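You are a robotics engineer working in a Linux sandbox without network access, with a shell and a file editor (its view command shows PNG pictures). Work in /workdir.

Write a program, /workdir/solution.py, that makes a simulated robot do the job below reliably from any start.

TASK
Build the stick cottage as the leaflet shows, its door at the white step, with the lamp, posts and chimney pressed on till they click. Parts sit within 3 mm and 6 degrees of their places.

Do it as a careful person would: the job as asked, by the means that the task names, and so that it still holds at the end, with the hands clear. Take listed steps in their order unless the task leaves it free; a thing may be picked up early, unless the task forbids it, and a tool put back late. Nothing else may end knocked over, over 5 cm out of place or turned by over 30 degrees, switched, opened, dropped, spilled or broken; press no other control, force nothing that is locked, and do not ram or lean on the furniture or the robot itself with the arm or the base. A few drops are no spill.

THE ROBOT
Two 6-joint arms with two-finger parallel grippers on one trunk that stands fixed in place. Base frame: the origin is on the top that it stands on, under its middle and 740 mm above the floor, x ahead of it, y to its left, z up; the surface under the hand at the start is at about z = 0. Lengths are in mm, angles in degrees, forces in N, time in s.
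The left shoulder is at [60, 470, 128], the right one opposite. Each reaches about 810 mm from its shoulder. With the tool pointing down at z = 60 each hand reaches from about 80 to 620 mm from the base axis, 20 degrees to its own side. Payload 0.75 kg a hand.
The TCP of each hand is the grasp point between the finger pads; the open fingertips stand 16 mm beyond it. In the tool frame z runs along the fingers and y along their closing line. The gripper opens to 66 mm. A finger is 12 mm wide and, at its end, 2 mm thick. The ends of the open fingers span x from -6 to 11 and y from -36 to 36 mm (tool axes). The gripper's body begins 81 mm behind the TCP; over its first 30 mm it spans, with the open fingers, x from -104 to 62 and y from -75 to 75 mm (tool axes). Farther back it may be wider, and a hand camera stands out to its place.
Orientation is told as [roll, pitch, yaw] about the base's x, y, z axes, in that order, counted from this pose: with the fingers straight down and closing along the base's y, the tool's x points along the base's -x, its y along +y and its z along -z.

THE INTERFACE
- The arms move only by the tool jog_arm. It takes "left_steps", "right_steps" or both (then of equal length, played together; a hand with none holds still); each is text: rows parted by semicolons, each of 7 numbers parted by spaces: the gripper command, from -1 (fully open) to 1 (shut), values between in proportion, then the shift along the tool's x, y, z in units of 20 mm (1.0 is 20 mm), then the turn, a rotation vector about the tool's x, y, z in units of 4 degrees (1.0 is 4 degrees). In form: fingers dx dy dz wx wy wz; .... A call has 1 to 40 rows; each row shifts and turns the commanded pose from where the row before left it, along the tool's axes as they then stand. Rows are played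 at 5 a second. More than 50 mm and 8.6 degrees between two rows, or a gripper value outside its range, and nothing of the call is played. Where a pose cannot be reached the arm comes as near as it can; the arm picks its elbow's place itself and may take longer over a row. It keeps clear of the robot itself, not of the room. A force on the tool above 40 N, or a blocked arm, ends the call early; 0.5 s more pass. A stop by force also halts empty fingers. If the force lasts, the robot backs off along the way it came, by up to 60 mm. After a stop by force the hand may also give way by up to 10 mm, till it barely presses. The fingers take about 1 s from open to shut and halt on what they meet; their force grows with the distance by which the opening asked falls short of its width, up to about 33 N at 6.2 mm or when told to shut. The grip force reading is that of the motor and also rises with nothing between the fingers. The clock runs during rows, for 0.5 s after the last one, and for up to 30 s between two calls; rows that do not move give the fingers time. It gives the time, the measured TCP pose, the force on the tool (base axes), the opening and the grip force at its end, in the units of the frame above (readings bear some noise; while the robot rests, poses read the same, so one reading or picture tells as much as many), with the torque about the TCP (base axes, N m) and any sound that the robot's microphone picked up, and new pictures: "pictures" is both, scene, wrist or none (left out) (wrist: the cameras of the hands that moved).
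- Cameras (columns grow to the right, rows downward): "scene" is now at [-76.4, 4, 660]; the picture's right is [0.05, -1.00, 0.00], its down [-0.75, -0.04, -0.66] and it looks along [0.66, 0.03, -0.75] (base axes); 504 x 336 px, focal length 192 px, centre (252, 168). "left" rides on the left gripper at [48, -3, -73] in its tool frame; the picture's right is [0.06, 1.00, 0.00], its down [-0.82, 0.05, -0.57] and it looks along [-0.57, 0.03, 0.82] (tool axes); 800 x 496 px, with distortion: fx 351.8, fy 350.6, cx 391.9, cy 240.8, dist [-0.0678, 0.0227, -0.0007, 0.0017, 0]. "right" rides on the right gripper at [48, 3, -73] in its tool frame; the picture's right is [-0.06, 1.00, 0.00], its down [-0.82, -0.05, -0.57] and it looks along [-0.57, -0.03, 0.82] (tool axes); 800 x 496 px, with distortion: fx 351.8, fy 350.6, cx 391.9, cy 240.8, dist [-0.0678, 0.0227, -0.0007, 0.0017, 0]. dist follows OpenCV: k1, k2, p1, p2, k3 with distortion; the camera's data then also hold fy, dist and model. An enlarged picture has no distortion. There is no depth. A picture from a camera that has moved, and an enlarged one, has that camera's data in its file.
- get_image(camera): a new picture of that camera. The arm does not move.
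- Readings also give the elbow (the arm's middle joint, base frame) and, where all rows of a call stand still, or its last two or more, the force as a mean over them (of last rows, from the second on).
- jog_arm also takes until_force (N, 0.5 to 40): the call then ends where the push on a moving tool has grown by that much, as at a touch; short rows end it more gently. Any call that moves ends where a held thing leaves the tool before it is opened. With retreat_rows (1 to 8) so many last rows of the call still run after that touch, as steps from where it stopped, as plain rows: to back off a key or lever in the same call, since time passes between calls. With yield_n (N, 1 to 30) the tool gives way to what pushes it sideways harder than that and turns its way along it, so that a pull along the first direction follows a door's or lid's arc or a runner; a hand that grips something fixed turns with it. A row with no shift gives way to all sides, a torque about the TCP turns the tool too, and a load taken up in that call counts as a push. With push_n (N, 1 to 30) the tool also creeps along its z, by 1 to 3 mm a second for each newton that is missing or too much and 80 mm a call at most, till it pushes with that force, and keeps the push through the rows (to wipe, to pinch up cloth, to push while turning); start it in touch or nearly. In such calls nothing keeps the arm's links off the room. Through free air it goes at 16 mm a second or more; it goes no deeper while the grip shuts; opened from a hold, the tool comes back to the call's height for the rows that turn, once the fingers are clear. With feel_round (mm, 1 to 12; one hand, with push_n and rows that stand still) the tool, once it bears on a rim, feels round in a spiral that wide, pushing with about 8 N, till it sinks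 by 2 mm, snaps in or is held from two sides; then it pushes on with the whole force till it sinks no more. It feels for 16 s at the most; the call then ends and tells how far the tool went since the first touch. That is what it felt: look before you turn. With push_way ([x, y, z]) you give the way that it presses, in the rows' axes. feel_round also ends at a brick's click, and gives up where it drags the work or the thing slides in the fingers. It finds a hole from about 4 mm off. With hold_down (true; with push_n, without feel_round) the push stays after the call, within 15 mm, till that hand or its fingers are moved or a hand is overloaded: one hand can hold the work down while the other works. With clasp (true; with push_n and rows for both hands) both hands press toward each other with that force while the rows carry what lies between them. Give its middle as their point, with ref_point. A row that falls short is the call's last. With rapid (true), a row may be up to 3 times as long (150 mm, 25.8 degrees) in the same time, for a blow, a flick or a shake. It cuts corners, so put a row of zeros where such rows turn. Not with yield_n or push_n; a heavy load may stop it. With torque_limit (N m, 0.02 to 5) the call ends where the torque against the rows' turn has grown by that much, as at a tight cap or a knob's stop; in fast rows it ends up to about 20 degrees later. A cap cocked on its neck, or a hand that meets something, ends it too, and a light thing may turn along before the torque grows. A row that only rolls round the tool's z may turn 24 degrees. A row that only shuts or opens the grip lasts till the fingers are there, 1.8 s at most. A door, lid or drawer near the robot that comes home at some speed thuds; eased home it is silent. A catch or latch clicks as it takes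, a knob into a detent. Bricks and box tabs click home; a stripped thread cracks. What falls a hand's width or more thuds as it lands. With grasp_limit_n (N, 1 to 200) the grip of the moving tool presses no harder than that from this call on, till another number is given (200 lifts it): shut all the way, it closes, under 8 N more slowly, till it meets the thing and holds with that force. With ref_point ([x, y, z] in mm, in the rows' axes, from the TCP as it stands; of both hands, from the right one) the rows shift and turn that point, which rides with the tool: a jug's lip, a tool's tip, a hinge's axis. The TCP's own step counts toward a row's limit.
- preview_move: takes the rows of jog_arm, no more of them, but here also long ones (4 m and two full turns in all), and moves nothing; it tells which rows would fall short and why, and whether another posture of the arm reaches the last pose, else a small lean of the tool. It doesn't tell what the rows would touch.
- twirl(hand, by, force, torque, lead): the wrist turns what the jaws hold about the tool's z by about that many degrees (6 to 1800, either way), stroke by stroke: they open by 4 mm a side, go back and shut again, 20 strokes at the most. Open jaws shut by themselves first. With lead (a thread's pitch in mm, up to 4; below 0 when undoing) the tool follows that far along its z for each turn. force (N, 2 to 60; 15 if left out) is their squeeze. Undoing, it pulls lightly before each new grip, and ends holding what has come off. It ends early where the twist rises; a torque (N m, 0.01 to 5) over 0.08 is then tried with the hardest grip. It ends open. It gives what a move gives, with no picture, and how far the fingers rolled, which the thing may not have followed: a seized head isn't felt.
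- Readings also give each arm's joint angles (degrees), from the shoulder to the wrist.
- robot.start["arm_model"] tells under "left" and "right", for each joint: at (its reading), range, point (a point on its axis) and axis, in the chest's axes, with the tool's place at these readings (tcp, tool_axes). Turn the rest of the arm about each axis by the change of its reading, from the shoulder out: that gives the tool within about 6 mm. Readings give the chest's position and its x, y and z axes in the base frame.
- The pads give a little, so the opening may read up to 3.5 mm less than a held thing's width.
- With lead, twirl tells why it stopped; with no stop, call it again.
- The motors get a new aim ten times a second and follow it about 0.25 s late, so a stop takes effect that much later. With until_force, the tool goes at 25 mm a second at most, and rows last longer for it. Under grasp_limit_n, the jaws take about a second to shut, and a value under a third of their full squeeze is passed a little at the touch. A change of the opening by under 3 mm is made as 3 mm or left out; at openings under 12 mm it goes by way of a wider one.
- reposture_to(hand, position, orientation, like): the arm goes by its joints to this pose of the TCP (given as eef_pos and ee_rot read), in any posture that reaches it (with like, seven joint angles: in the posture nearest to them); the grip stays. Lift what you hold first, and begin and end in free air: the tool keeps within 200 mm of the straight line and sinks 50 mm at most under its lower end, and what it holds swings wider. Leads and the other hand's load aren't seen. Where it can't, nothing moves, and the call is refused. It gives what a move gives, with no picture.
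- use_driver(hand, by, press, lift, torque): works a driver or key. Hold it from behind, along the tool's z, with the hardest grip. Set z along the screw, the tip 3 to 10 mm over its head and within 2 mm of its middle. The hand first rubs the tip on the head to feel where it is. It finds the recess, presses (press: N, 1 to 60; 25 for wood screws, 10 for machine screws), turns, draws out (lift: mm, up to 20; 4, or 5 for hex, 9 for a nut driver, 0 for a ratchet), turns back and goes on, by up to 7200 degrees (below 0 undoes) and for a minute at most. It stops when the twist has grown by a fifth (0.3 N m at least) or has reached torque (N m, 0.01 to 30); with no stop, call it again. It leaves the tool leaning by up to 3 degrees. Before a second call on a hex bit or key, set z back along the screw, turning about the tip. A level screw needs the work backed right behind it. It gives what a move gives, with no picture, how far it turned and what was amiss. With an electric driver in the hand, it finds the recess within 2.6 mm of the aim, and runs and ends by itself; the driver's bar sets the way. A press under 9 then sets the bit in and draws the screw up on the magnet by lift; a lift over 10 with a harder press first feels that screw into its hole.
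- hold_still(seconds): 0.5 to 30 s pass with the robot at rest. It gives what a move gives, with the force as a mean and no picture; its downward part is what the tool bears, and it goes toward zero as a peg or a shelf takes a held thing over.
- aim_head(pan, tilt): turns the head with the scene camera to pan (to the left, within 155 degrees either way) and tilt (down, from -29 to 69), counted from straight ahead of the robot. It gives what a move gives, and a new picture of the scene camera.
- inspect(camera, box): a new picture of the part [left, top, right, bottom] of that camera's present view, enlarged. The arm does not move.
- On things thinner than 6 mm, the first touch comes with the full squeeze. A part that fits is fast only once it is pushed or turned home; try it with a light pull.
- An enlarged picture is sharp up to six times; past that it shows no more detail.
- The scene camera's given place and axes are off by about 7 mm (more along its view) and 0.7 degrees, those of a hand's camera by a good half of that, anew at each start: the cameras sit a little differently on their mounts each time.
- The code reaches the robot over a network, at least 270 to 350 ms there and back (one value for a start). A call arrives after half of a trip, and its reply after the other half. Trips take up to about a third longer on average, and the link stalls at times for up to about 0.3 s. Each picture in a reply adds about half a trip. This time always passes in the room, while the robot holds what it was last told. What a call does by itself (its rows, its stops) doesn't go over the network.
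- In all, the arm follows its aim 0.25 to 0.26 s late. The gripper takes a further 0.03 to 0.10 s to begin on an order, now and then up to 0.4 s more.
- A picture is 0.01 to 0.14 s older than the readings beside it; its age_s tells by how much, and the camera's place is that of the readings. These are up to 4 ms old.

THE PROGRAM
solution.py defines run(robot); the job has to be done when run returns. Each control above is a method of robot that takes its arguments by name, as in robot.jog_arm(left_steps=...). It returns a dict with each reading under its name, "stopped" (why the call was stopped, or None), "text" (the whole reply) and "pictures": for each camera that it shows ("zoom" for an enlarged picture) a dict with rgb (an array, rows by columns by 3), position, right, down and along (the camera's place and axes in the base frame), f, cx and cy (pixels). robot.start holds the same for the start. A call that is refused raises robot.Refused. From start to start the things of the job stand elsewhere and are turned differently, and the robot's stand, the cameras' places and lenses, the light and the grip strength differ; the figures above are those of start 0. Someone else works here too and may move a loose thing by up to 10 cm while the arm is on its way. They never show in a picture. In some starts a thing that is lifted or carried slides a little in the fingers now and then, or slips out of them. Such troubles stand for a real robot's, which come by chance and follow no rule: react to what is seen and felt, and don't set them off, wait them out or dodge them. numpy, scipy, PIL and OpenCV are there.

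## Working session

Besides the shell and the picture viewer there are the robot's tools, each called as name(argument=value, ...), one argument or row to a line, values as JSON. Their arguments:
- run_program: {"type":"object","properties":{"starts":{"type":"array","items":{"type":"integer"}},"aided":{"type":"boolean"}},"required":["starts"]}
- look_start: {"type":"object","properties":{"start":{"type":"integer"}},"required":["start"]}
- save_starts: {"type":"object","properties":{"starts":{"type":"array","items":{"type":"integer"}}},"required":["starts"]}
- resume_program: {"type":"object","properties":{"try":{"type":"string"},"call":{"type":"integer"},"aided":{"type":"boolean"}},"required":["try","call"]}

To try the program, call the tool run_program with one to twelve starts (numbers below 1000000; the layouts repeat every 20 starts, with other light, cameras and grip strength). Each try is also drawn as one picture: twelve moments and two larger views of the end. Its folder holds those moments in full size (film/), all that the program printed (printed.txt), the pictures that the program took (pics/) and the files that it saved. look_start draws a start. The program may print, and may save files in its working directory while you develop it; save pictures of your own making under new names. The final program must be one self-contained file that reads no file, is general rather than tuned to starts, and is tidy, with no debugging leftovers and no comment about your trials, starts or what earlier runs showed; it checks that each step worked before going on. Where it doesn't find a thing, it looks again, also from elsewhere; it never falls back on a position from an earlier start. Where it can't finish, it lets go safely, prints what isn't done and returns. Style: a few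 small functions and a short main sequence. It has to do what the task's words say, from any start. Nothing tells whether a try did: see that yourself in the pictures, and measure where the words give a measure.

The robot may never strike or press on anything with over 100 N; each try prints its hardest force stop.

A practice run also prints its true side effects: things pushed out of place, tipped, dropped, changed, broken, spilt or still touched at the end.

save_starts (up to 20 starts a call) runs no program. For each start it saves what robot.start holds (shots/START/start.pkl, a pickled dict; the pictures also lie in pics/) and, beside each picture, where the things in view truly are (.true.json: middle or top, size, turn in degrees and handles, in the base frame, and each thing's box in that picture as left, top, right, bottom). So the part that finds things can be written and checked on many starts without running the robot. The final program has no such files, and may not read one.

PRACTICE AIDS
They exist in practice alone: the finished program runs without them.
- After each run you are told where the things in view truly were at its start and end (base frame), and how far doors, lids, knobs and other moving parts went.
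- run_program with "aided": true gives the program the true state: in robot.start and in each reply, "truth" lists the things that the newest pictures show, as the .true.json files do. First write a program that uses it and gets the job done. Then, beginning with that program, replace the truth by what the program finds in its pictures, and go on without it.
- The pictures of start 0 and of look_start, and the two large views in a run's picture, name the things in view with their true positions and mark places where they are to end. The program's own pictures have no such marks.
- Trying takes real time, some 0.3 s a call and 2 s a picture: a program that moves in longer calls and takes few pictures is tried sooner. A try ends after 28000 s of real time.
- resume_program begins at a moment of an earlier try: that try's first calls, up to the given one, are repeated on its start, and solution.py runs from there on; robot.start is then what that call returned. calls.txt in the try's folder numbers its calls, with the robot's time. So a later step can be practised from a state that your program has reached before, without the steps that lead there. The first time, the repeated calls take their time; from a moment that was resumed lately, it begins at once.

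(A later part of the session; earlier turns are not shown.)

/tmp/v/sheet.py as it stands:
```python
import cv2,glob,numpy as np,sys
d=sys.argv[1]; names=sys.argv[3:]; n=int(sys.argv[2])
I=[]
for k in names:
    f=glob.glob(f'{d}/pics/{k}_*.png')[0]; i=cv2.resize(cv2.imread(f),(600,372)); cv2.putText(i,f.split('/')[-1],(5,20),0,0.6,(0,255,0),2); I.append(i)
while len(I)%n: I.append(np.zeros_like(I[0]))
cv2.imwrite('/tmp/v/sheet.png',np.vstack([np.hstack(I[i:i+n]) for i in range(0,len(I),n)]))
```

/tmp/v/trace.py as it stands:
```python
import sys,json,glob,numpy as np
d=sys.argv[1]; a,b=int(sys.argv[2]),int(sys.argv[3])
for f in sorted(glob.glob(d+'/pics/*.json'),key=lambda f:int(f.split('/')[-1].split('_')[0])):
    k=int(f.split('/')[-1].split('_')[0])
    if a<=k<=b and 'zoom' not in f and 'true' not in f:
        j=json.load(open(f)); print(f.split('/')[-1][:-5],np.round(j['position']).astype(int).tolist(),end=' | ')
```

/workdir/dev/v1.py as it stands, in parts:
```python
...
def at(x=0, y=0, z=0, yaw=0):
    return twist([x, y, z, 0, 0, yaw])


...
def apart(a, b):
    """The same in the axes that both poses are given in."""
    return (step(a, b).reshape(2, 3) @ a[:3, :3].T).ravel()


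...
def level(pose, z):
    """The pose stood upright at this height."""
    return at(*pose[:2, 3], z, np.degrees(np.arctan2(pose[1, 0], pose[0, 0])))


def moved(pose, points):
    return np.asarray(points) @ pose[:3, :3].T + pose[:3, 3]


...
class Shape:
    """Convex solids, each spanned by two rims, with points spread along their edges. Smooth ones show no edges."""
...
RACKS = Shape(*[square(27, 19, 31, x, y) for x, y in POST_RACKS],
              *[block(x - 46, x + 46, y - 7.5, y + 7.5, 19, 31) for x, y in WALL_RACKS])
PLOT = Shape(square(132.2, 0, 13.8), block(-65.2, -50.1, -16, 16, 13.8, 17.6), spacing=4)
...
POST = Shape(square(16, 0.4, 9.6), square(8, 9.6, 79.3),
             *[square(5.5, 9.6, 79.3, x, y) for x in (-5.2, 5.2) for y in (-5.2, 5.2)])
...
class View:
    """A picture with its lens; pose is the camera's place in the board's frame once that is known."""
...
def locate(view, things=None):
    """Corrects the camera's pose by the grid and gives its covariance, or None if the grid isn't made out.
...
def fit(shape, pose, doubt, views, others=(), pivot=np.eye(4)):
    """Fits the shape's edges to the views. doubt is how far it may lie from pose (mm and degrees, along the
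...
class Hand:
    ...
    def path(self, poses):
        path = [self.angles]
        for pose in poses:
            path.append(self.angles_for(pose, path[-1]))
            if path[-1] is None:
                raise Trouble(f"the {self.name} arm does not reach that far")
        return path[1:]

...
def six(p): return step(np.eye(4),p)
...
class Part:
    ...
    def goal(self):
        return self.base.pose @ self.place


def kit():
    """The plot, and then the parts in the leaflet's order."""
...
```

```bash
cd /workdir && ls runs/075_start652781/pics | grep png | awk -F_ '$1>=259 && $1<=325' | tr '\n' ' '; echo; sed -n 195,300p runs/075_start652781/calls.txt | tr '\n' ';'; echo; ./py /tmp/v/trace.py runs/075_start429453 380 600; echo; ls runs/075_start429453/pics | grep png | awk -F_ '$1>=440' | tr '\n' ' '; sed -n 370,423p runs/075_start429453/calls.txt | tr '\n' ';'
```

```text
259_left.png 260_zoom.png 261_zoom.png 264_left.png 265_zoom.png 266_zoom.png 270_left.png 271_zoom.png 272_zoom.png 276_left.png 280_left.png 282_left.png 286_left.png 287_zoom.png 288_zoom.png 297_left.png 298_zoom.png 299_zoom.png 301_left.png 302_zoom.png 303_zoom.png 307_left.png 308_zoom.png 309_zoom.png 313_left.png 314_zoom.png 315_zoom.png 322_left.png 323_zoom.png 324_zoom.png 
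195 396.0 s jog_arm;196 400.2 s jog_arm;197 400.6 s get_image;198 405.2 s jog_arm;199 409.3 s jog_arm;200 413.3 s jog_arm;201 415.6 s jog_arm;202 416.0 s get_image;203 418.3 s jog_arm;204 418.6 s get_image;205 421.0 s jog_arm;206 427.1 s jog_arm;207 427.4 s get_image;208 428.0 s inspect;209 428.6 s inspect;210 433.9 s jog_arm;211 437.9 s jog_arm;212 442.0 s jog_arm;213 446.0 s jog_arm;214 450.1 s jog_arm;215 454.1 s jog_arm;216 458.2 s jog_arm;217 462.3 s jog_arm;218 466.4 s jog_arm;219 466.7 s get_image;220 467.2 s inspect;221 467.8 s inspect;222 472.1 s jog_arm;223 473.8 s jog_arm;224 474.1 s get_image;225 474.7 s inspect;226 475.2 s inspect;227 480.2 s jog_arm;228 481.9 s jog_arm;229 484.3 s jog_arm;230 484.7 s get_image;231 485.2 s inspect;232 485.8 s inspect;233 488.6 s jog_arm;234 494.1 s jog_arm;235 494.5 s get_image;236 499.0 s jog_arm;237 503.1 s jog_arm;238 505.5 s jog_arm;239 505.9 s get_image;240 508.2 s jog_arm;241 508.5 s get_image;242 510.9 s jog_arm;243 514.9 s jog_arm;244 515.2 s get_image;245 515.9 s inspect;246 516.4 s inspect;247 521.8 s jog_arm;248 525.9 s jog_arm;249 529.9 s jog_arm;250 534.0 s jog_arm;251 538.1 s jog_arm;252 542.1 s jog_arm;253 546.2 s jog_arm;254 546.5 s get_image;255 547.1 s inspect;256 547.6 s inspect;257 552.1 s jog_arm;258 552.4 s get_image;259 553.0 s inspect;260 553.5 s inspect;261 558.1 s jog_arm;262 559.7 s jog_arm;263 562.2 s jog_arm;264 562.6 s get_image;265 563.2 s inspect;266 563.8 s inspect;267 566.5 s jog_arm;268 570.9 s jog_arm;269 571.3 s get_image;270 571.9 s inspect;271 572.4 s inspect;272 577.7 s jog_arm;273 579.4 s jog_arm;274 582.1 s jog_arm;275 584.3 s jog_arm;276 585.8 s jog_arm;277 588.4 s jog_arm;278 588.7 s get_image;279 589.3 s inspect;280 589.9 s inspect;281 595.0 s jog_arm;282 599.1 s jog_arm;283 603.1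 s jog_arm;284 604.8 s jog_arm;285 607.5 s jog_arm;286 609.7 s jog_arm;287 611.3 s jog_arm;288 614.3 s jog_arm;289 614.6 s get_image;290 615.3 s inspect;291 615.8 s inspect;292 621.4 s jog_arm;293 625.5 s jog_arm;294 629.6 s jog_arm;295 633.7 s jog_arm;296 635.3 s jog_arm;297 638.0 s jog_arm;298 640.3 s jog_arm;299 641.8 s jog_arm;300 644.4 s jog_arm;
380_right [362, 2, 202] | 385_right [362, 2, 205] | 389_right [361, 3, 195] | 394_right [362, -25, 237] | 399_right [271, -227, 131] | 402_right [270, -229, 93] | 404_right [270, -229, 91] | 408_right [362, -25, 239] | 412_right [361, -24, 231] | 417_right [361, -22, 221] | 421_right [361, -21, 220] | 429_right [361, -23, 220] | 436_right [361, -23, 220] | 442_right [361, -23, 220] | 446_right [361, -24, 220] | 451_right [362, -23, 220] | 457_right [362, -40, 264] | 463_right [361, -2, 234] | 468_right [361, -2, 192] | 472_right [359, -272, 216] | 
442_right.png 443_zoom.png 444_zoom.png 446_right.png 447_zoom.png 448_zoom.png 451_right.png 452_zoom.png 453_zoom.png 457_right.png 458_zoom.png 460_zoom.png 463_right.png 468_right.png 472_right.png 370 726.5 s get_image;371 727.1 s inspect;372 727.9 s inspect;373 731.1 s jog_arm;374 731.5 s get_image;375 732.1 s inspect;376 732.7 s inspect;377 735.6 s jog_arm;378 737.5 s jog_arm;379 739.6 s jog_arm;380 741.4 s jog_arm;381 744.1 s jog_arm;382 744.5 s get_image;383 745.1 s inspect;384 745.7 s inspect;385 748.5 s jog_arm;386 750.5 s jog_arm;387 753.2 s jog_arm;388 753.6 s get_image;389 754.3 s inspect;390 754.9 s inspect;391 757.8 s jog_arm;392 759.8 s jog_arm;393 762.4 s jog_arm;394 762.8 s get_image;395 763.4 s inspect;396 764.0 s inspect;397 767.6 s jog_arm;398 768.0 s get_image;399 768.6 s inspect;400 769.2 s inspect;401 771.9 s jog_arm;402 774.7 s jog_arm;403 775.1 s get_image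;404 775.8 s inspect;405 776.3 s inspect;406 779.9 s jog_arm;407 781.5 s jog_arm;408 784.0 s jog_arm;409 784.4 s get_image;410 785.0 s inspect;411 785.6 s inspect;412 788.1 s jog_arm;413 790.5 s jog_arm;414 790.9 s get_image;415 795.6 s jog_arm;416 799.7 s jog_arm;417 803.8 s jog_arm;418 806.7 s jog_arm;419 807.0 s get_image;420 809.5 s jog_arm;421 814.6 s jog_arm;422 816.7 s jog_arm;423 817.1 s get_image;
```

```bash
cd /workdir && ./py /tmp/v/sheet.py runs/075_start429453 3 385 389 421 422 423 451 463 468 472 && cp /tmp/v/sheet.png /tmp/v/sheetA.png && ./py /tmp/v/sheet.py runs/075_start652781 3 297 298 299 301 302 303 307 308 309 313 314 315
```

```text
(no output)
```

View /tmp/v/sheetA.png

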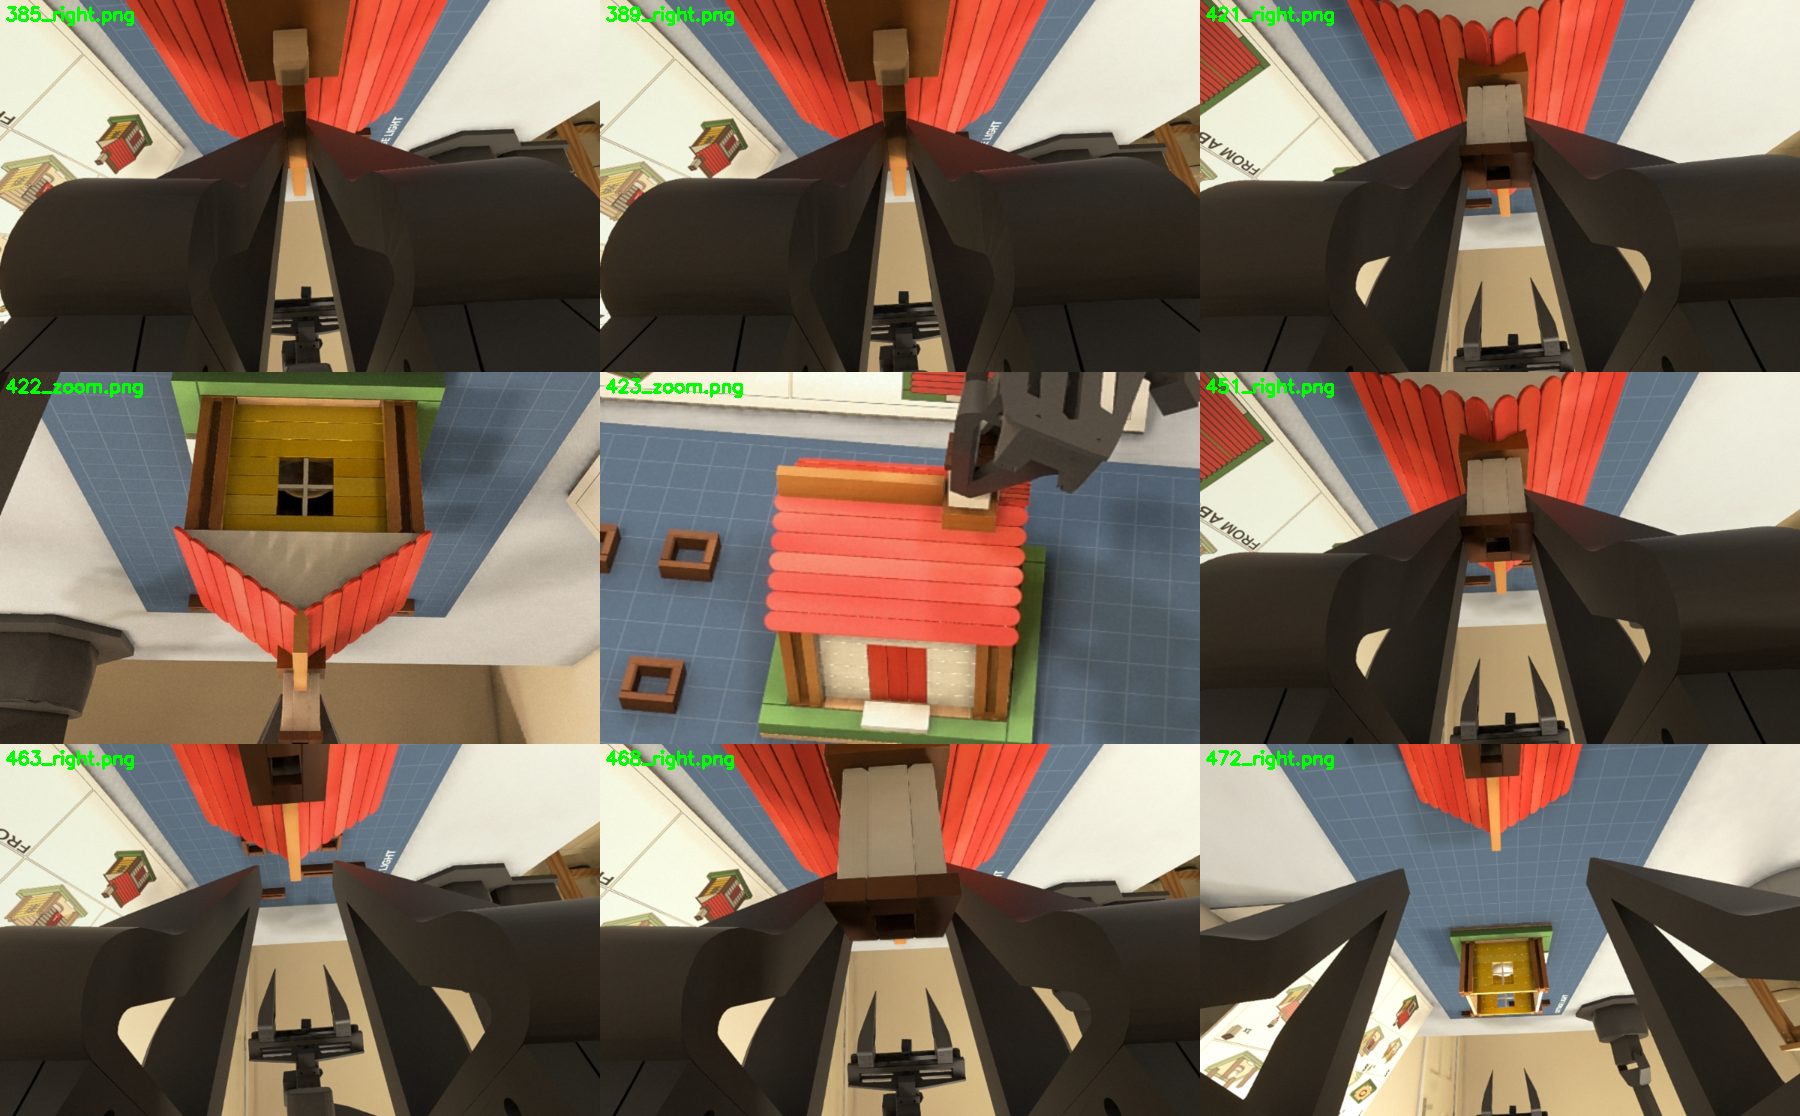

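View /tmp/v/sheet.png

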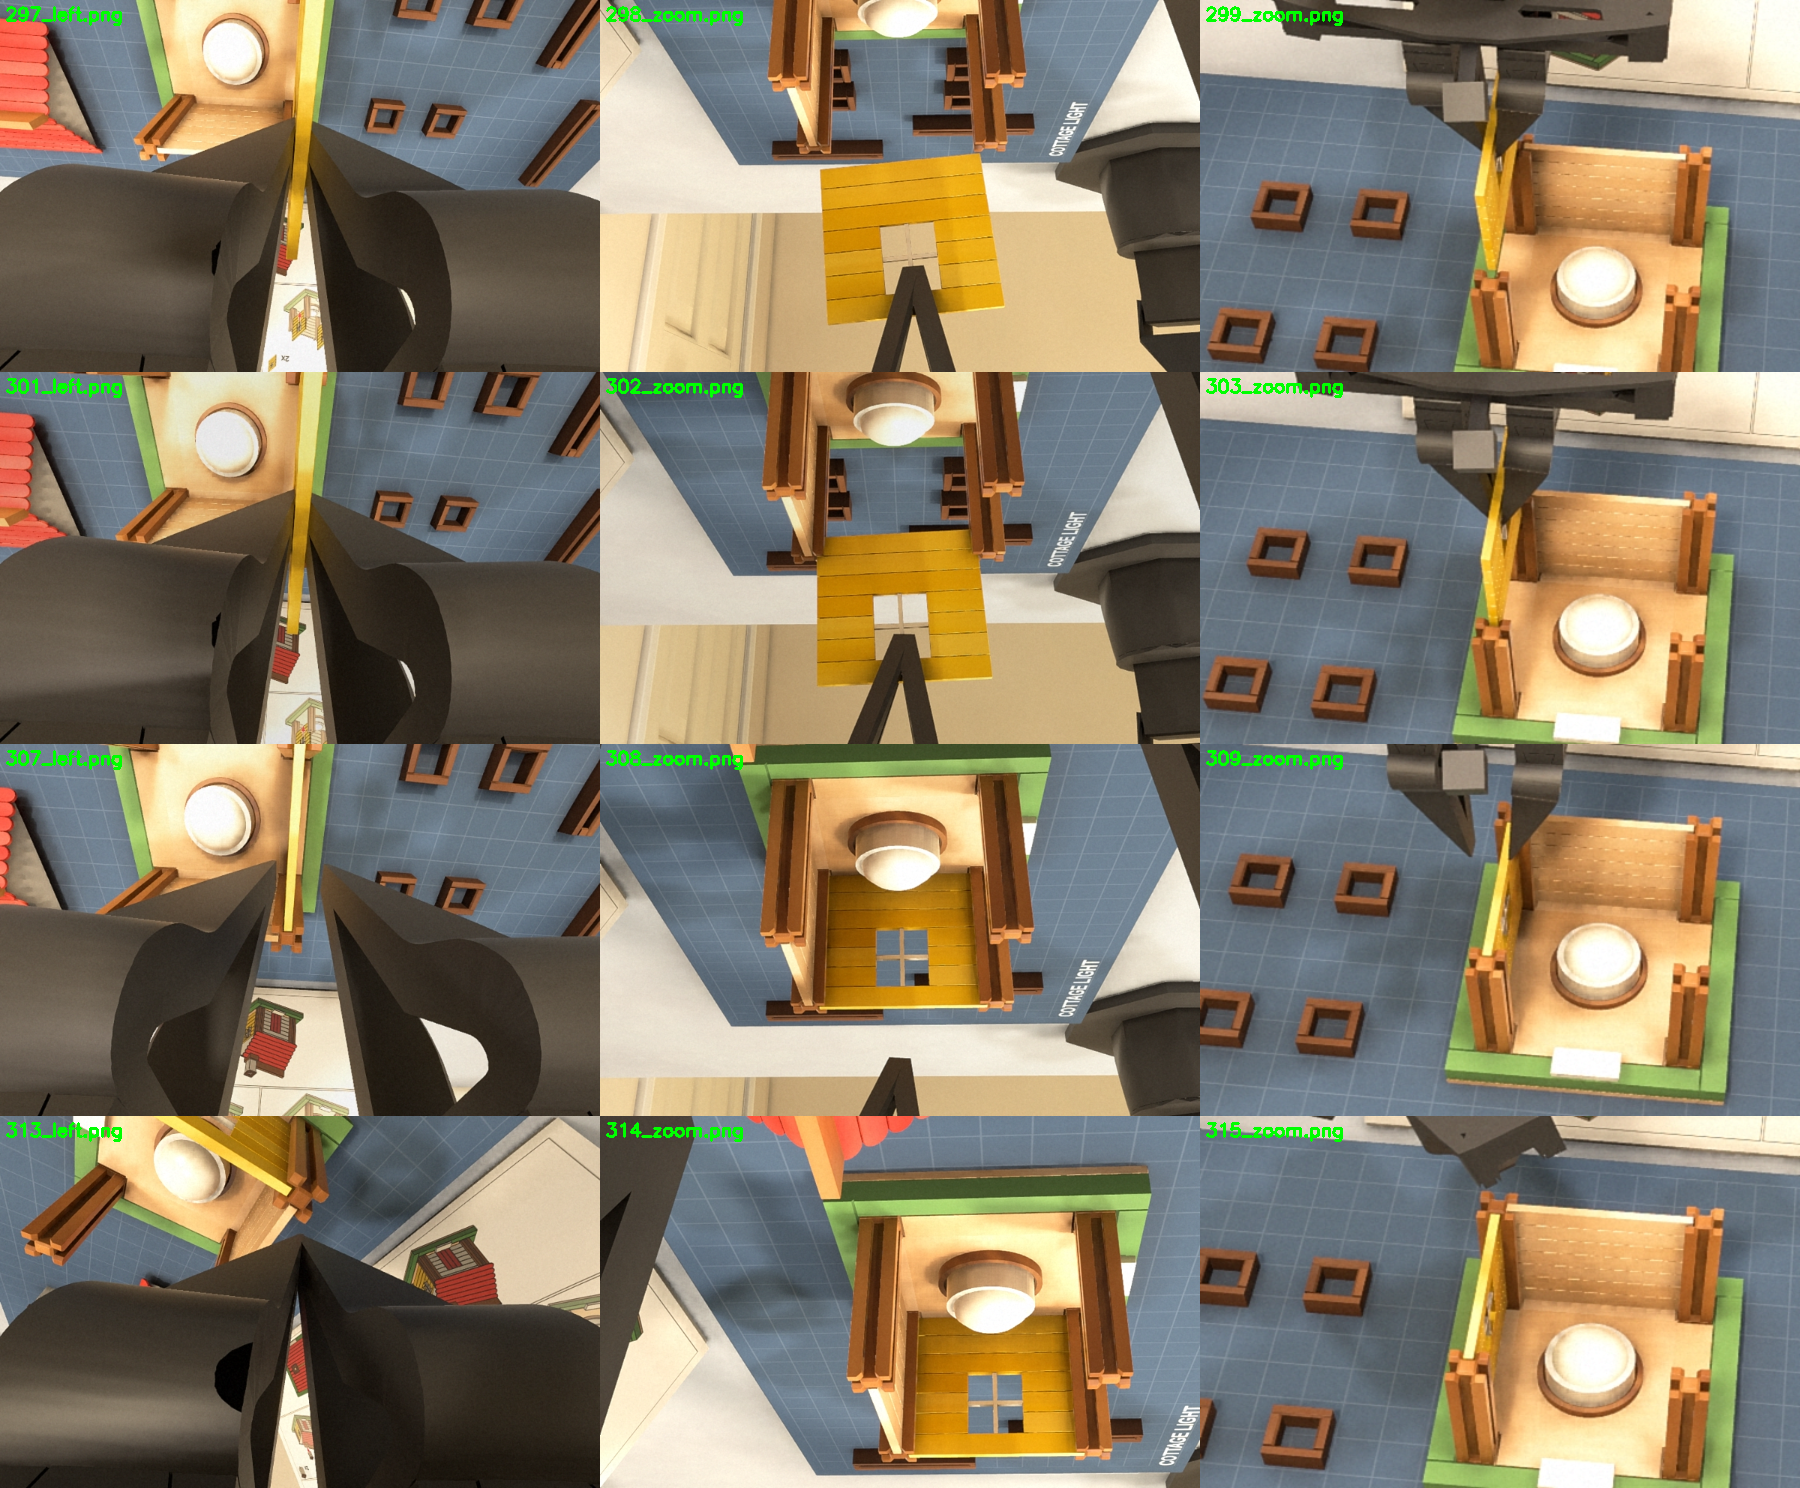

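```bash
cd /workdir && cat > /tmp/v/t652.py <<'EOF'
import sys,json,glob,pickle; sys.path.insert(0,'/workdir/dev')
from v1 import *
import v1
from PIL import Image
run='075_start652781'
def load(k):
    f=glob.glob(f'/workdir/runs/{run}/pics/{k:03d}_*.png')[0]; j=json.load(open(f[:-3]+'json')); j['rgb']=np.array(Image.open(f).convert('RGB')); return j
board=at(315,52,0)
parts=kit(); plot=parts[0]; by={p.name:p for p in parts}
posts=parts[2:6]
r=View(load(59)); r.pose=inv(board)@r.read
for p in parts[1:2]: p.pose=p.goal
things=lambda: [(RACKS,at())]+[(p.shape,p.pose) for p in parts]
print(locate(r,things()) is not None)
s=View(load(11)); s.pose=inv(board)@s.read; by['lamp'].pose=at(-90,-150,19); print(locate(s,things()) is not None)
for k in (229,246,265,271,287,298,302,308,314,323,335,348,361,371,382,391):
    try: V=[View(load(k),r.pose),View(load(k+1),s.pose)]
    except Exception as e: print(k,e); continue
    walls=[by['plain wall']]*(k>=271)+[by['left window wall']]*(k>=308)
    full=Shape(*PLOT.solids,*[moved(p.place,x) for p in [by['lamp']]+posts+walls for x in p.shape.solids])
    plot.pose=level(fit(full,plot.pose,[3,3,.01,.01,.01,2],V)[0],19)
    plot.pose=level(fit(PLOT,plot.pose,[.5,.5,.01,.01,.01,.5],V,[(p.shape,p.goal) for p in posts+walls])[0],19)
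    out=[]
    for p in posts:
        oth=[(PLOT,plot.pose)]+[(q.shape,q.goal) for q in posts+walls if q is not p]
        pose,sh=fit(POST,p.goal,[.1,.1,.7,1,1,1],V,oth)
        d=apart(p.goal@at(z=79),pose@at(z=79)); out.append(f"{p.name[:-5]} {d[0]:5.2f} {d[1]:5.2f} {d[2]:5.2f} {d[5]:5.1f}")
    print(k,six(plot.pose)[[0,1,5]],' | '.join(out))
EOF
./py /tmp/v/t652.py; grep -h "heard" runs/07[0-2]*/printed.txt runs/069*/printed.txt | sed 's/.*\[/[/; s/\] w.*/]/' | sort | uniq -c | sort -rn | head -20
```

```text
True
True
229 list index out of range
246 [-2.6   0.7   0.72] back right -0.72 -0.12 -0.75   0.1 | front right  0.04  0.18 -0.37  -0.4 | back left -0.80 -0.19  0.38   0.7 | front left -0.01  0.18 -0.86  -0.6
265 [-2.59  0.78  0.53] back right -0.37 -0.19 -0.99  -0.9 | front right  0.25 -0.16 -0.38  -0.2 | back left -0.75 -0.00  0.25   1.0 | front left -0.35 -0.14  0.79   0.4
271 [-2.59 -0.37  0.84] back right -0.34  0.00 -0.86  -1.6 | front right  0.25  0.78 -0.38  -0.8 | back left  0.13  0.04  0.52   0.1 | front left  0.73  0.83 -0.74  -1.0
287 [-2.16  0.09  0.5 ] back right -0.52 -0.13 -0.85  -0.5 | front right  0.07  0.00 -0.40  -0.1 | back left -0.73 -0.13  0.33   0.3 | front left -0.10  0.04 -0.80   0.1
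298 [-2.07  0.11  0.49] back right -0.62 -0.14 -0.84  -1.0 | front right -0.06 -0.00 -0.35  -0.2 | back left -0.71 -0.22  0.26  -0.8 | front left -0.23  0.02 -0.84   0.1
302 [-2.25 -0.72  0.37] back right -0.36 -0.10 -0.84  -1.1 | front right  0.20 -0.11 -0.31   0.0 | back left -0.30 -0.11  0.14  -1.6 | front left -0.30  0.03 -0.86   0.4
308 [-1.68 -1.32  0.21] back right -0.47  0.00 -0.79  -1.3 | front right  0.05 -0.11 -0.37  -0.3 | back left -1.00 -0.23  0.65  -1.6 | front left -0.49 -0.01 -0.83  -0.5
314 [-1.99 -1.73  0.32] back right -0.19  0.36 -0.83  -1.4 | front right  0.29  0.42 -0.41  -0.3 | back left -0.34  0.46  0.55  -1.3 | front left -0.00  0.58 -0.80  -0.7
323 [-1.53 -2.46 -0.29] back right -0.03  2.32 -1.22  -1.3 | front right  0.42  0.64 -0.42  -0.2 | back left -1.77 -1.95 -0.32  -1.3 | front left -0.89  0.78 -1.01  -1.3
335 [-1.76 -1.58  0.18] back right -0.47  0.22 -0.77  -1.1 | front right  0.18  0.13 -0.36  -0.3 | back left -0.71  0.27  0.34  -1.5 | front left -0.48  0.32  0.07  -0.2
348 [-1.56 -2.13 -0.2 ] back right -0.45  0.29 -0.58  -1.0 | front right  0.38  0.43 -0.44  -0.3 | back left -1.75 -0.21 -0.02  -1.5 | front left -1.13  0.59  0.68  -0.4
361 [-1.67 -2.53 -0.3 ] back right  0.08  1.92 -0.90  -1.1 | front right  0.53  0.78 -0.45   0.1 | back left -1.18  1.67  0.55  -2.2 | front left -0.75  0.93 -0.85  -1.0
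371 [-1.59 -2.43 -0.26] back right -0.06  2.38 -1.22  -1.3 | front right  0.38  0.76 -0.43  -0.2 | back left -1.65 -0.66 -0.75  -1.7 | front left -0.87  0.92 -0.96  -1.2
382 [-1.93 -1.32  0.16] back right -0.43  0.15 -0.78  -1.2 | front right  0.22  0.05 -0.34  -0.2 | back left -0.70  0.22  0.35  -1.4 | front left -0.50  0.21  0.10  -0.1
391 [-1.71 -1.96 -0.23] back right -0.56 -0.10 -0.44  -1.1 | front right  0.36  0.48 -0.40  -0.2 | back left -1.95  0.26 -0.04  -1.5 | front left -1.21  0.58  0.70  -0.5
     86 ['heard: snap']
      3 ['heard: pop']
      3 Only 5 of the 6 parts that were pressed on are heard to hold.
```

```bash
cd /workdir && grep -l "refasten" runs/0[67]*/printed.txt | tr '\n' ' '; echo; for f in $(grep -l "refasten" runs/0[67]*/printed.txt); do echo "== $f"; grep -E "pop|refasten|ON |PRESSED|snap" $f | sed -n '/pop\|refasten/,$p' | cut -c1-150 | head -14; done | head -150
```

```text
runs/070_start6006/printed.txt runs/071_start6003/printed.txt runs/071_start6015/printed.txt 
== runs/070_start6006/printed.txt
===== refasten True t 880.1
  ON back right post [-0.07 -0.02  2.19  0.43 -0.19 -0.26]
  PRESSED 15 [-0.   -0.39  1.77  0.52 -0.04 -0.39]
  ON front right post [-1.2  -1.57  0.99 -0.31  0.07 -0.36]
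  PRESSED 15 [-0.66 -2.04  1.19 -0.21 -0.01 -0.5 ]
== runs/071_start6003/printed.txt
      !! 414.4 None ['heard: pop'] w 2.9
      !! 418.5 None ['heard: snap'] w 2.9
===== refasten False t 703.5
  ON front right post 30 [ 0.33 -1.11  3.26 -0.07 -0.26 -0.07]
  PRESSED 15 [ 2.45 -2.93  2.81  0.26 -0.48 -0.11]
  ON front left post 15 [ 0.13 -1.4   0.75 -0.18 -0.09  0.09]
  PRESSED 15 [ 0.91 -2.87  0.86 -0.44 -0.23  0.1 ]
  ON back right post 45 [ 3.68 -0.31  2.18 -0.28 -0.76 -0.06]
      !! 785.1 None ['heard: snap'] w 0.0
  PRESSED 15 [ 3.96 -1.73  2.49 -0.25 -0.82 -0.2 ]
      !! 927.4 None ['heard: snap'] w 16.8
===== refasten True t 931.5
  ON back right post 45 [ 0.08 -0.52  3.49 -0.3   0.18 -0.22]
  PRESSED 15 [ 0.58 -1.02  1.72 -0.45  0.02 -0.22]
== runs/071_start6015/printed.txt
===== refasten False t 648.4
  ON front left post 15 [ 0.28 -1.82  0.78  0.06  0.1  -0.02]
  PRESSED 15 [ 0.55 -3.01  0.96  0.06 -0.09 -0.16]
  ON front right post 15 [-0.1  -0.01  0.73 -0.4  -0.05  0.01]
  PRESSED 15 [-0.24 -0.58  0.93 -0.61  0.05 -0.22]
  ON back right post 15 [ 0.29 -0.    0.93 -0.08 -0.06  0.18]
  PRESSED 15 [-0.12 -1.38  1.05 -0.29  0.27  0.17]
  ON back left post 15 [-0.78 -0.48  1.87  0.06 -0.22 -0.03]
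      !! 736.9 None ['heard: snap'] w 0.0
  PRESSED 15 [-0.97  0.22  0.81  0.4  -0.01 -0.14]
      !! 933.1 None ['heard: snap'] w 16.6
===== refasten True t 937.3
  ON back right post 15 [ 0.49 -1.24  0.77 -0.3   0.05  0.28]
  PRESSED 15 [ 0.59 -1.34  0.87 -0.3   0.05  0.28]
```

```bash
cd /workdir && grep -ho "heard[^]|]*" runs/*/printed.txt | sed "s/' *$//" | sort | uniq -c | sort -rn | head -20; echo; grep -H "pop" runs/*/printed.txt | cut -c1-170 | tail -50
```

```text
    371 heard: snap
     27 heard: pop
      6 heard to hold.
      4 heard: pop, pop
      3 heard: snap, pop
      2 heard: snap, snap
      2 heard: snap, pop, pop
      1 heard' in l

runs/024_start3/printed.txt:      !! 555.0 None ['heard: pop'] w 2.7
runs/025_start15/printed.txt:      !! 862.4 None ['heard: pop, pop'] w 17.0
runs/025_start4/printed.txt:      !! 892.0 None ['heard: pop'] w 17.4
runs/025_start4/printed.txt:      !! 893.6 None ['heard: snap, pop'] w 17.4
runs/026_start4/printed.txt:        HEARD in jog_arm 164.2 heard: pop
runs/026_start4/printed.txt:      !! 164.2 None ['heard: pop'] w 0.0
runs/028_start15/printed.txt:      !! 785.6 None ['heard: pop'] w 16.8
runs/028_start15/printed.txt:      !! 795.9 None ['heard: pop, pop'] w 16.8
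runs/028_start4/printed.txt:      !! 794.1 None ['heard: pop'] w 17.4
runs/028_start4/printed.txt:      !! 827.7 None ['heard: pop'] w 17.4
runs/028_start4/printed.txt:      !! 834.1 None ['heard: pop, pop'] w 17.4
runs/030_start4/printed.txt:      !! 798.0 None ['heard: pop, pop'] w 17.4
runs/031_start4/printed.txt:      !! 774.0 None ['heard: pop'] w 17.4
runs/031_start4/printed.txt:      !! 855.6 None ['heard: snap, pop'] w 17.4
runs/031_start4/printed.txt:       later [-4.38 -2.99 -0.84] ['heard: pop']
runs/034_start15/printed.txt:      !! 356.6 None ['heard: pop'] w 15.4
runs/035_start4/printed.txt:      !! 792.2 None ['heard: pop'] w 17.4
runs/035_start4/printed.txt:      !! 806.2 stopped in row 5 (right hand): the force on the tool passed its limit at 40 N (the readings are from after the stop); the comma
runs/036_start1/printed.txt:      !! 735.2 None ['heard: snap, pop, pop'] w 17.4
runs/036_start2/printed.txt:      !! 576.3 None ['heard: pop'] w 2.7
runs/040_start10/printed.txt:      !! 688.1 None ['heard: snap, pop'] w 16.8
runs/041_start2011/printed.txt:      !! 615.4 None ['heard: pop'] w 2.8
runs/042_start2012/printed.txt:      !! 1079.1 None ['heard: pop'] w 17.0
runs/050_start4006/printed.txt:      !! 365.4 None ['heard: pop'] w 2.8
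runs/051_start4006/printed.txt:      !! 611.9 None ['heard: pop'] w 0.0
runs/051_start4006/printed.txt:      !! 634.1 None ['heard: pop'] w 0.0
runs/053_start4006/printed.txt:      !! 616.8 None ['heard: pop'] w 0.0
runs/056_start2011/printed.txt:      !! 664.0 None ['heard: pop'] w 0.0
runs/058_start2011/printed.txt:      !! 715.3 None ['heard: pop'] w 21.0
runs/064_start84673/printed.txt:809.0 ['heard: snap, pop, pop'] [364.0, 48.5, 173.2] [3.1, -29.9, 86.7] [-1.8, -1.8, -1.1] [('ge plot', [365.0, 82.0, 29.0], 0), ('ge roof
runs/066_start84673/printed.txt:press 18 (0, 0) snaps 1 pops 0
runs/066_start84673/printed.txt:press 24 (0, 0) snaps 1 pops 0
runs/066_start84673/printed.txt:press 27 (0, 0) snaps 1 pops 0
runs/066_start84673/printed.txt:      !! 840.6 None ['heard: pop'] w 17.3
runs/066_start84673/printed.txt:press 20 (-4, 0) snaps 1 pops 1
runs/066_start84673/printed.txt:press 20 (0, -4) snaps 1 pops 1
runs/066_start84673/printed.txt:press 20 (4, 0) snaps 1 pops 1
runs/066_start84673/printed.txt:press 20 (0, 4) snaps 1 pops 1
runs/066_start84673/printed.txt:press 27 (-5, -5) snaps 1 pops 1
runs/066_start84673/printed.txt:press 27 (5, 5) snaps 1 pops 1
runs/066_start84673/printed.txt:press 27 (5, -5) snaps 1 pops 1
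runs/066_start84673/printed.txt:press 27 (-5, 5) snaps 3 pops 1
runs/066_start84673/printed.txt:snaps 3 pops 1
runs/067_start84673/printed.txt:      !! 854.6 None ['heard: pop'] w 17.3
runs/067_start84673/printed.txt:      !! 860.2 None ['heard: pop'] w 17.3
runs/069_start6001/printed.txt:      !! 640.0 None ['heard: pop'] w 2.8
runs/069_start6004/printed.txt:      !! 752.2 None ['heard: pop'] w 2.9
runs/071_start6003/printed.txt:      !! 414.4 None ['heard: pop'] w 2.9
```

```bash
cd /workdir && grep -h "HEARD" runs/*/printed.txt | awk '{print $3}' | sort | uniq -c; grep -l HEARD runs/*/printed.txt; for r in 069_start6001 069_start6004 071_start6003 050_start4006; do echo "== $r"; grep -B14 -A8 "heard: pop" runs/$r/printed.txt | cut -c1-140; done; ls runs/071_start6003 | head -80 | tr '\n' ' '; diff <(sed -n '/^def run/,$p' runs/071_start6003/solution.py) <(sed -n '/^def run/,$p' dev/v1.py) | head -60
```

```text
      6 jog_arm
runs/026_start4/printed.txt
== 069_start6001
  FINAL right window wall [ 0.32 -0.39 -0.15 -0.25 -0.04 -0.11] 0.95
===== door wall lean 15 t 594.0
  seen [-0.35  0.15  0.11 -0.01 -0.   -0.1 ] 1.0 0.0
  seen [ 0.3   0.03 -0.16  0.14  0.22  0.15] 0.93 0.0
  at grasp [ 0.03  0.35 -0.41 -0.02 -0.59 -0.5 ]
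  held [ 0.17 -0.25  0.64 -0.18  0.37 -0.11] w 2.8
     plot plot [-1.01  2.06 -0.16] 1 0.76
     held change [ 0.42  0.38  0.38  0.37 -0.32  0.2 ] 0.82 5
   by sight   [ 1.06  0.67 -8.27  0.14 -0.74 -0.5 ]
   by reading [-0.74  0.05  0.09  0.27  0.2   0.38]
   by reading [ 0.19 -0.17  1.29  0.18  0.21  0.16]
     plot plot [-1.02  2.1  -0.17] 1 0.75
     held change [-0.42  0.03 -0.27  0.04  0.09  0.04] 0.82 5
   by sight   [0.13 0.38 1.59 0.27 0.14 0.11]
      !! 640.0 None ['heard: pop'] w 2.8
  in [ 0.27 -0.38 59.31 -0.15 -0.06 -0.07]
     plot plot [-1.03  1.38  0.23] 1 0.77
     held change [ 0.25  0.14 -0.13  0.12 -0.17  0.07] 0.9 1
  in by sight [ 0.08  0.98 59.14  0.02  0.09 -0.4 ]
  ends [-39.52   0.2   59.12  41.48  -0.36  59.15]
      !! 647.0 None ['heard: snap'] w 2.8
  down [-0.77  0.44  0.2   0.03  0.3   0.01]
     plot plot [-1.01  1.64  0.09] 1 0.75
== 069_start6004
   by reading [ 1.37 -1.09 -0.9  -0.39 -0.08 -0.11]
   by reading [-0.43  1.12 -0.85 -0.1  -0.17  0.12]
   by reading [-0.73 -0.38 -0.57 -0.2  -0.09  0.17]
   by reading [ 0.08  0.73 -0.04 -0.1  -0.09  0.08]
   by reading [ 1.16 -0.1  -0.56 -0.21 -0.27  0.27]
   by reading [-1.65 -0.38 -0.78 -0.21 -0.18  0.22]
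   by reading [ 0.48  0.52 -0.87 -0.2  -0.01  0.23]
     plot plot [2.7  0.07 0.87] 1 0.75
     held change [-0.19  0.14 -0.1   0.07  0.1   0.07] 0.84 5
   by sight   [ 0.83  0.66 -0.7  -0.08 -0.11  0.11]
   by reading [-0.27 -0.65 -0.3  -0.08 -0.19 -0.15]
     plot plot [2.68 0.08 0.88] 1 0.75
     held change [-0.04 -0.02 -0.06 -0.02  0.01 -0.01] 0.84 5
   by sight   [-0.32 -0.66 -0.23 -0.07 -0.18 -0.13]
      !! 752.2 None ['heard: pop'] w 2.9
  in [-0.23  1.12 57.62  0.13  0.13  0.01]
     plot plot [ 2.48 -0.04  1.  ] 1 0.71
     held change [ 0.15 -0.13 -0.13  0.02 -0.07 -0.14] 0.89 1
  in by sight [ 0.18  1.47 57.5   0.18  0.14 -0.27]
  ends [-39.04  -0.01  57.37  41.96  -0.39  57.63]
      !! 759.0 None ['heard: snap'] w 2.9
  down [-0.57  0.9   0.19 -0.12  0.26 -0.04]
     plot plot [2.18 0.62 0.61] 1 0.73
== 071_start6003
  down [-0.38 -0.08  4.85  0.33  0.27 -0.12]
  press 5 [-0.85  0.92  2.07  0.43  0.47 -0.01]
      !! 373.5 None ['heard: snap'] w 15.0
  press 15 [-0.99  1.51  0.88  0.43  0.58  0.09]
     plot plot [-0.06 -0.56 -0.16] 1 0.71
  FINAL front left post [-0.16 -0.65  0.37 -0.59  0.25  0.04] 0.72
===== plain wall lean 40  t 377.7
  seen [-0.84  0.18  0.01  0.11  0.01  0.06] 1.0 0.0
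  seen [ 0.81  0.01 -0.2   0.01  0.03 -0.05] 0.98 0.0
  at grasp [ 0.23 -0.15 -0.87 -0.27 -0.01  0.01]
  held [ 0.48 -0.07 -0.13 -0.19  0.16 -0.  ] w 2.9
     plot plot [-0.1  -0.69 -0.07] 1 0.67
     held change [ 0.25 -0.18  0.32 -0.04  0.04  0.03] 0.81 5
   by sight   [  0.    -1.87 -13.37  -0.19   0.57   0.04]
      !! 414.4 None ['heard: pop'] w 2.9
   by reading [-2.67  0.23  3.52 -0.06 -0.38 -0.14]
      !! 418.5 None ['heard: snap'] w 2.9
   by reading [ 2.02  0.02  4.8  -0.48 -0.58  0.07]
   by reading [ 0.89 -0.95  2.13 -0.71 -0.94 -0.24]
   by reading [-0.35  0.77  1.29 -0.67 -0.21 -0.23]
   by reading [ 1.48  0.79  1.07 -0.66 -0.2   0.06]
   by reading [-0.8  -0.54 -0.68 -0.76 -0.13 -0.19]
   by reading [-1.03  0.45 -0.09 -0.67 -0.14 -0.4 ]
== 050_start4006
  FINAL front left post [-0.88  0.13 -0.04  0.    0.52  1.78] 0.72
===== plain wall lean 25 t 318.9
  seen [-0.51  0.19 -0.   -0.01  0.03 -0.03] 1.0 0.0
  seen [ 0.01 -0.42 -0.01 -0.19  0.13  0.05] 0.98 0.0
  at grasp [ 0.39 -1.45 -0.08 -0.16 -0.27  0.34]
  held [0.18 0.25 0.52 0.2  0.49 0.03] w 2.8
     plot plot [-0.95  4.08  0.2 ] 1 0.69
     held change [ 0.87 -0.28 -0.14 -0.22 -0.39 -0.18] 0.86 5
   by sight   [ 0.66 -0.19 -7.99 -0.03 -0.1   0.22]
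   by reading [ 0.14 -1.08  1.13 -0.5  -0.46 -0.04]
   by reading [-0.12 -0.23  0.52 -0.39 -0.53 -0.3 ]
     plot plot [-0.96  4.09  0.17] 1 0.7
     held change [-0.06 -0.18 -0.13 -0.17  0.04 -0.04] 0.86 5
   by sight   [ 0.06 -0.21  0.69 -0.43 -0.69 -0.3 ]
      !! 365.4 None ['heard: pop'] w 2.8
  in [ 0.94 -0.9  59.24  0.25  0.28  0.02]
     plot plot [-0.43  4.14  0.21] 1 0.7
     held change [-0.07  0.06  0.04  0.02  0.    0.05] 0.91 1
  in by sight [ 0.53 -0.89 59.35  0.25  0.24  0.02]
  ends [-39.61   0.52  59.53  41.39   0.54  59.17]
      !! 372.1 None ['heard: snap'] w 2.8
  down [-0.74  0.79  0.02 -0.08 -0.   -0.06]
     plot plot [-0.79  4.29  0.33] 1 0.72
calls.txt film film.png k001_lamp.jpg k002_lamp.jpg k003_lamp.jpg k004_lamp_final.jpg k005_back_right_post.jpg k006_back_right_post.jpg k007_back_right_post.jpg k008_back_right_post_final.jpg k009_front_right_post.jpg k010_front_right_post.jpg k011_front_right_post.jpg k012_front_right_post_final.jpg k013_back_left_post.jpg k014_back_left_post.jpg k015_back_left_post.jpg k016_back_left_post.jpg k017_back_left_post_final.jpg k018_front_left_post.jpg k019_front_left_post.jpg k020_front_left_post.jpg k021_front_left_post_final.jpg k022_plain_wall.jpg k023_plain_wall.jpg k024_plain_wall.jpg k025_plain_wall_final.jpg k026_left_window_wall.jpg k027_left_window_wall.jpg k028_left_window_wall.jpg k029_left_window_wall.jpg k030_left_window_wall_final.jpg k031_right_window_wall.jpg k032_right_window_wall.jpg k033_right_window_wall.jpg k034_right_window_wall.jpg k035_right_window_wall_final.jpg k036_door_wall.jpg k037_door_wall.jpg k038_door_wall.jpg k039_door_wall.jpg k040_door_wall_final.jpg k041_pressed.jpg k042_pressed.jpg k043_pressed.jpg k044_roof.jpg k045_roof.jpg k046_roof.jpg k047_roof_final.jpg k048_chimney.jpg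 k049_chimney.jpg k050_chimney.jpg k051_chimney_final.jpg k052_pressed.jpg k053_pressed.jpg k054_pressed.jpg k055_pressed.jpg k056_pressed.jpg k057_pressed.jpg k058_pressed.jpg k059_pressed.jpg k060_roof.jpg k061_roof.jpg k062_roof.jpg k063_roof_final.jpg moves.pkl pics printed.txt sets.pkl solution.py 17,35d16
< 
< 
< # ---- test: leave one post unclicked, repair it late, and fake a pop at the end
< _send_home, _refasten, _build_in = send_home, refasten, build_in
< def send_home(site, hand, part, clicks):
<     victim = ('back right post', 'front right post', 'back left post', 'front left post')[int(abs(hand.robot.start['left_eef_pos'][0]) * 10) % 4]
<     if part.name == victim:
<         hand.press(5, part.held[:3, 3])
<         print('  LEFT AT', off_by(hand, part))
<         hand.snaps += 1; hand.pops += 1
<     else:
<         _send_home(site, hand, part, clicks)
< def refasten(site, last):
<     if last.name in ('door wall', 'chimney'):
<         _refasten(site, last)
< def build_in(site, part):
<     _build_in(site, part)
<     if part.name == 'chimney':
<         site.hands['left'].pops += 1
```

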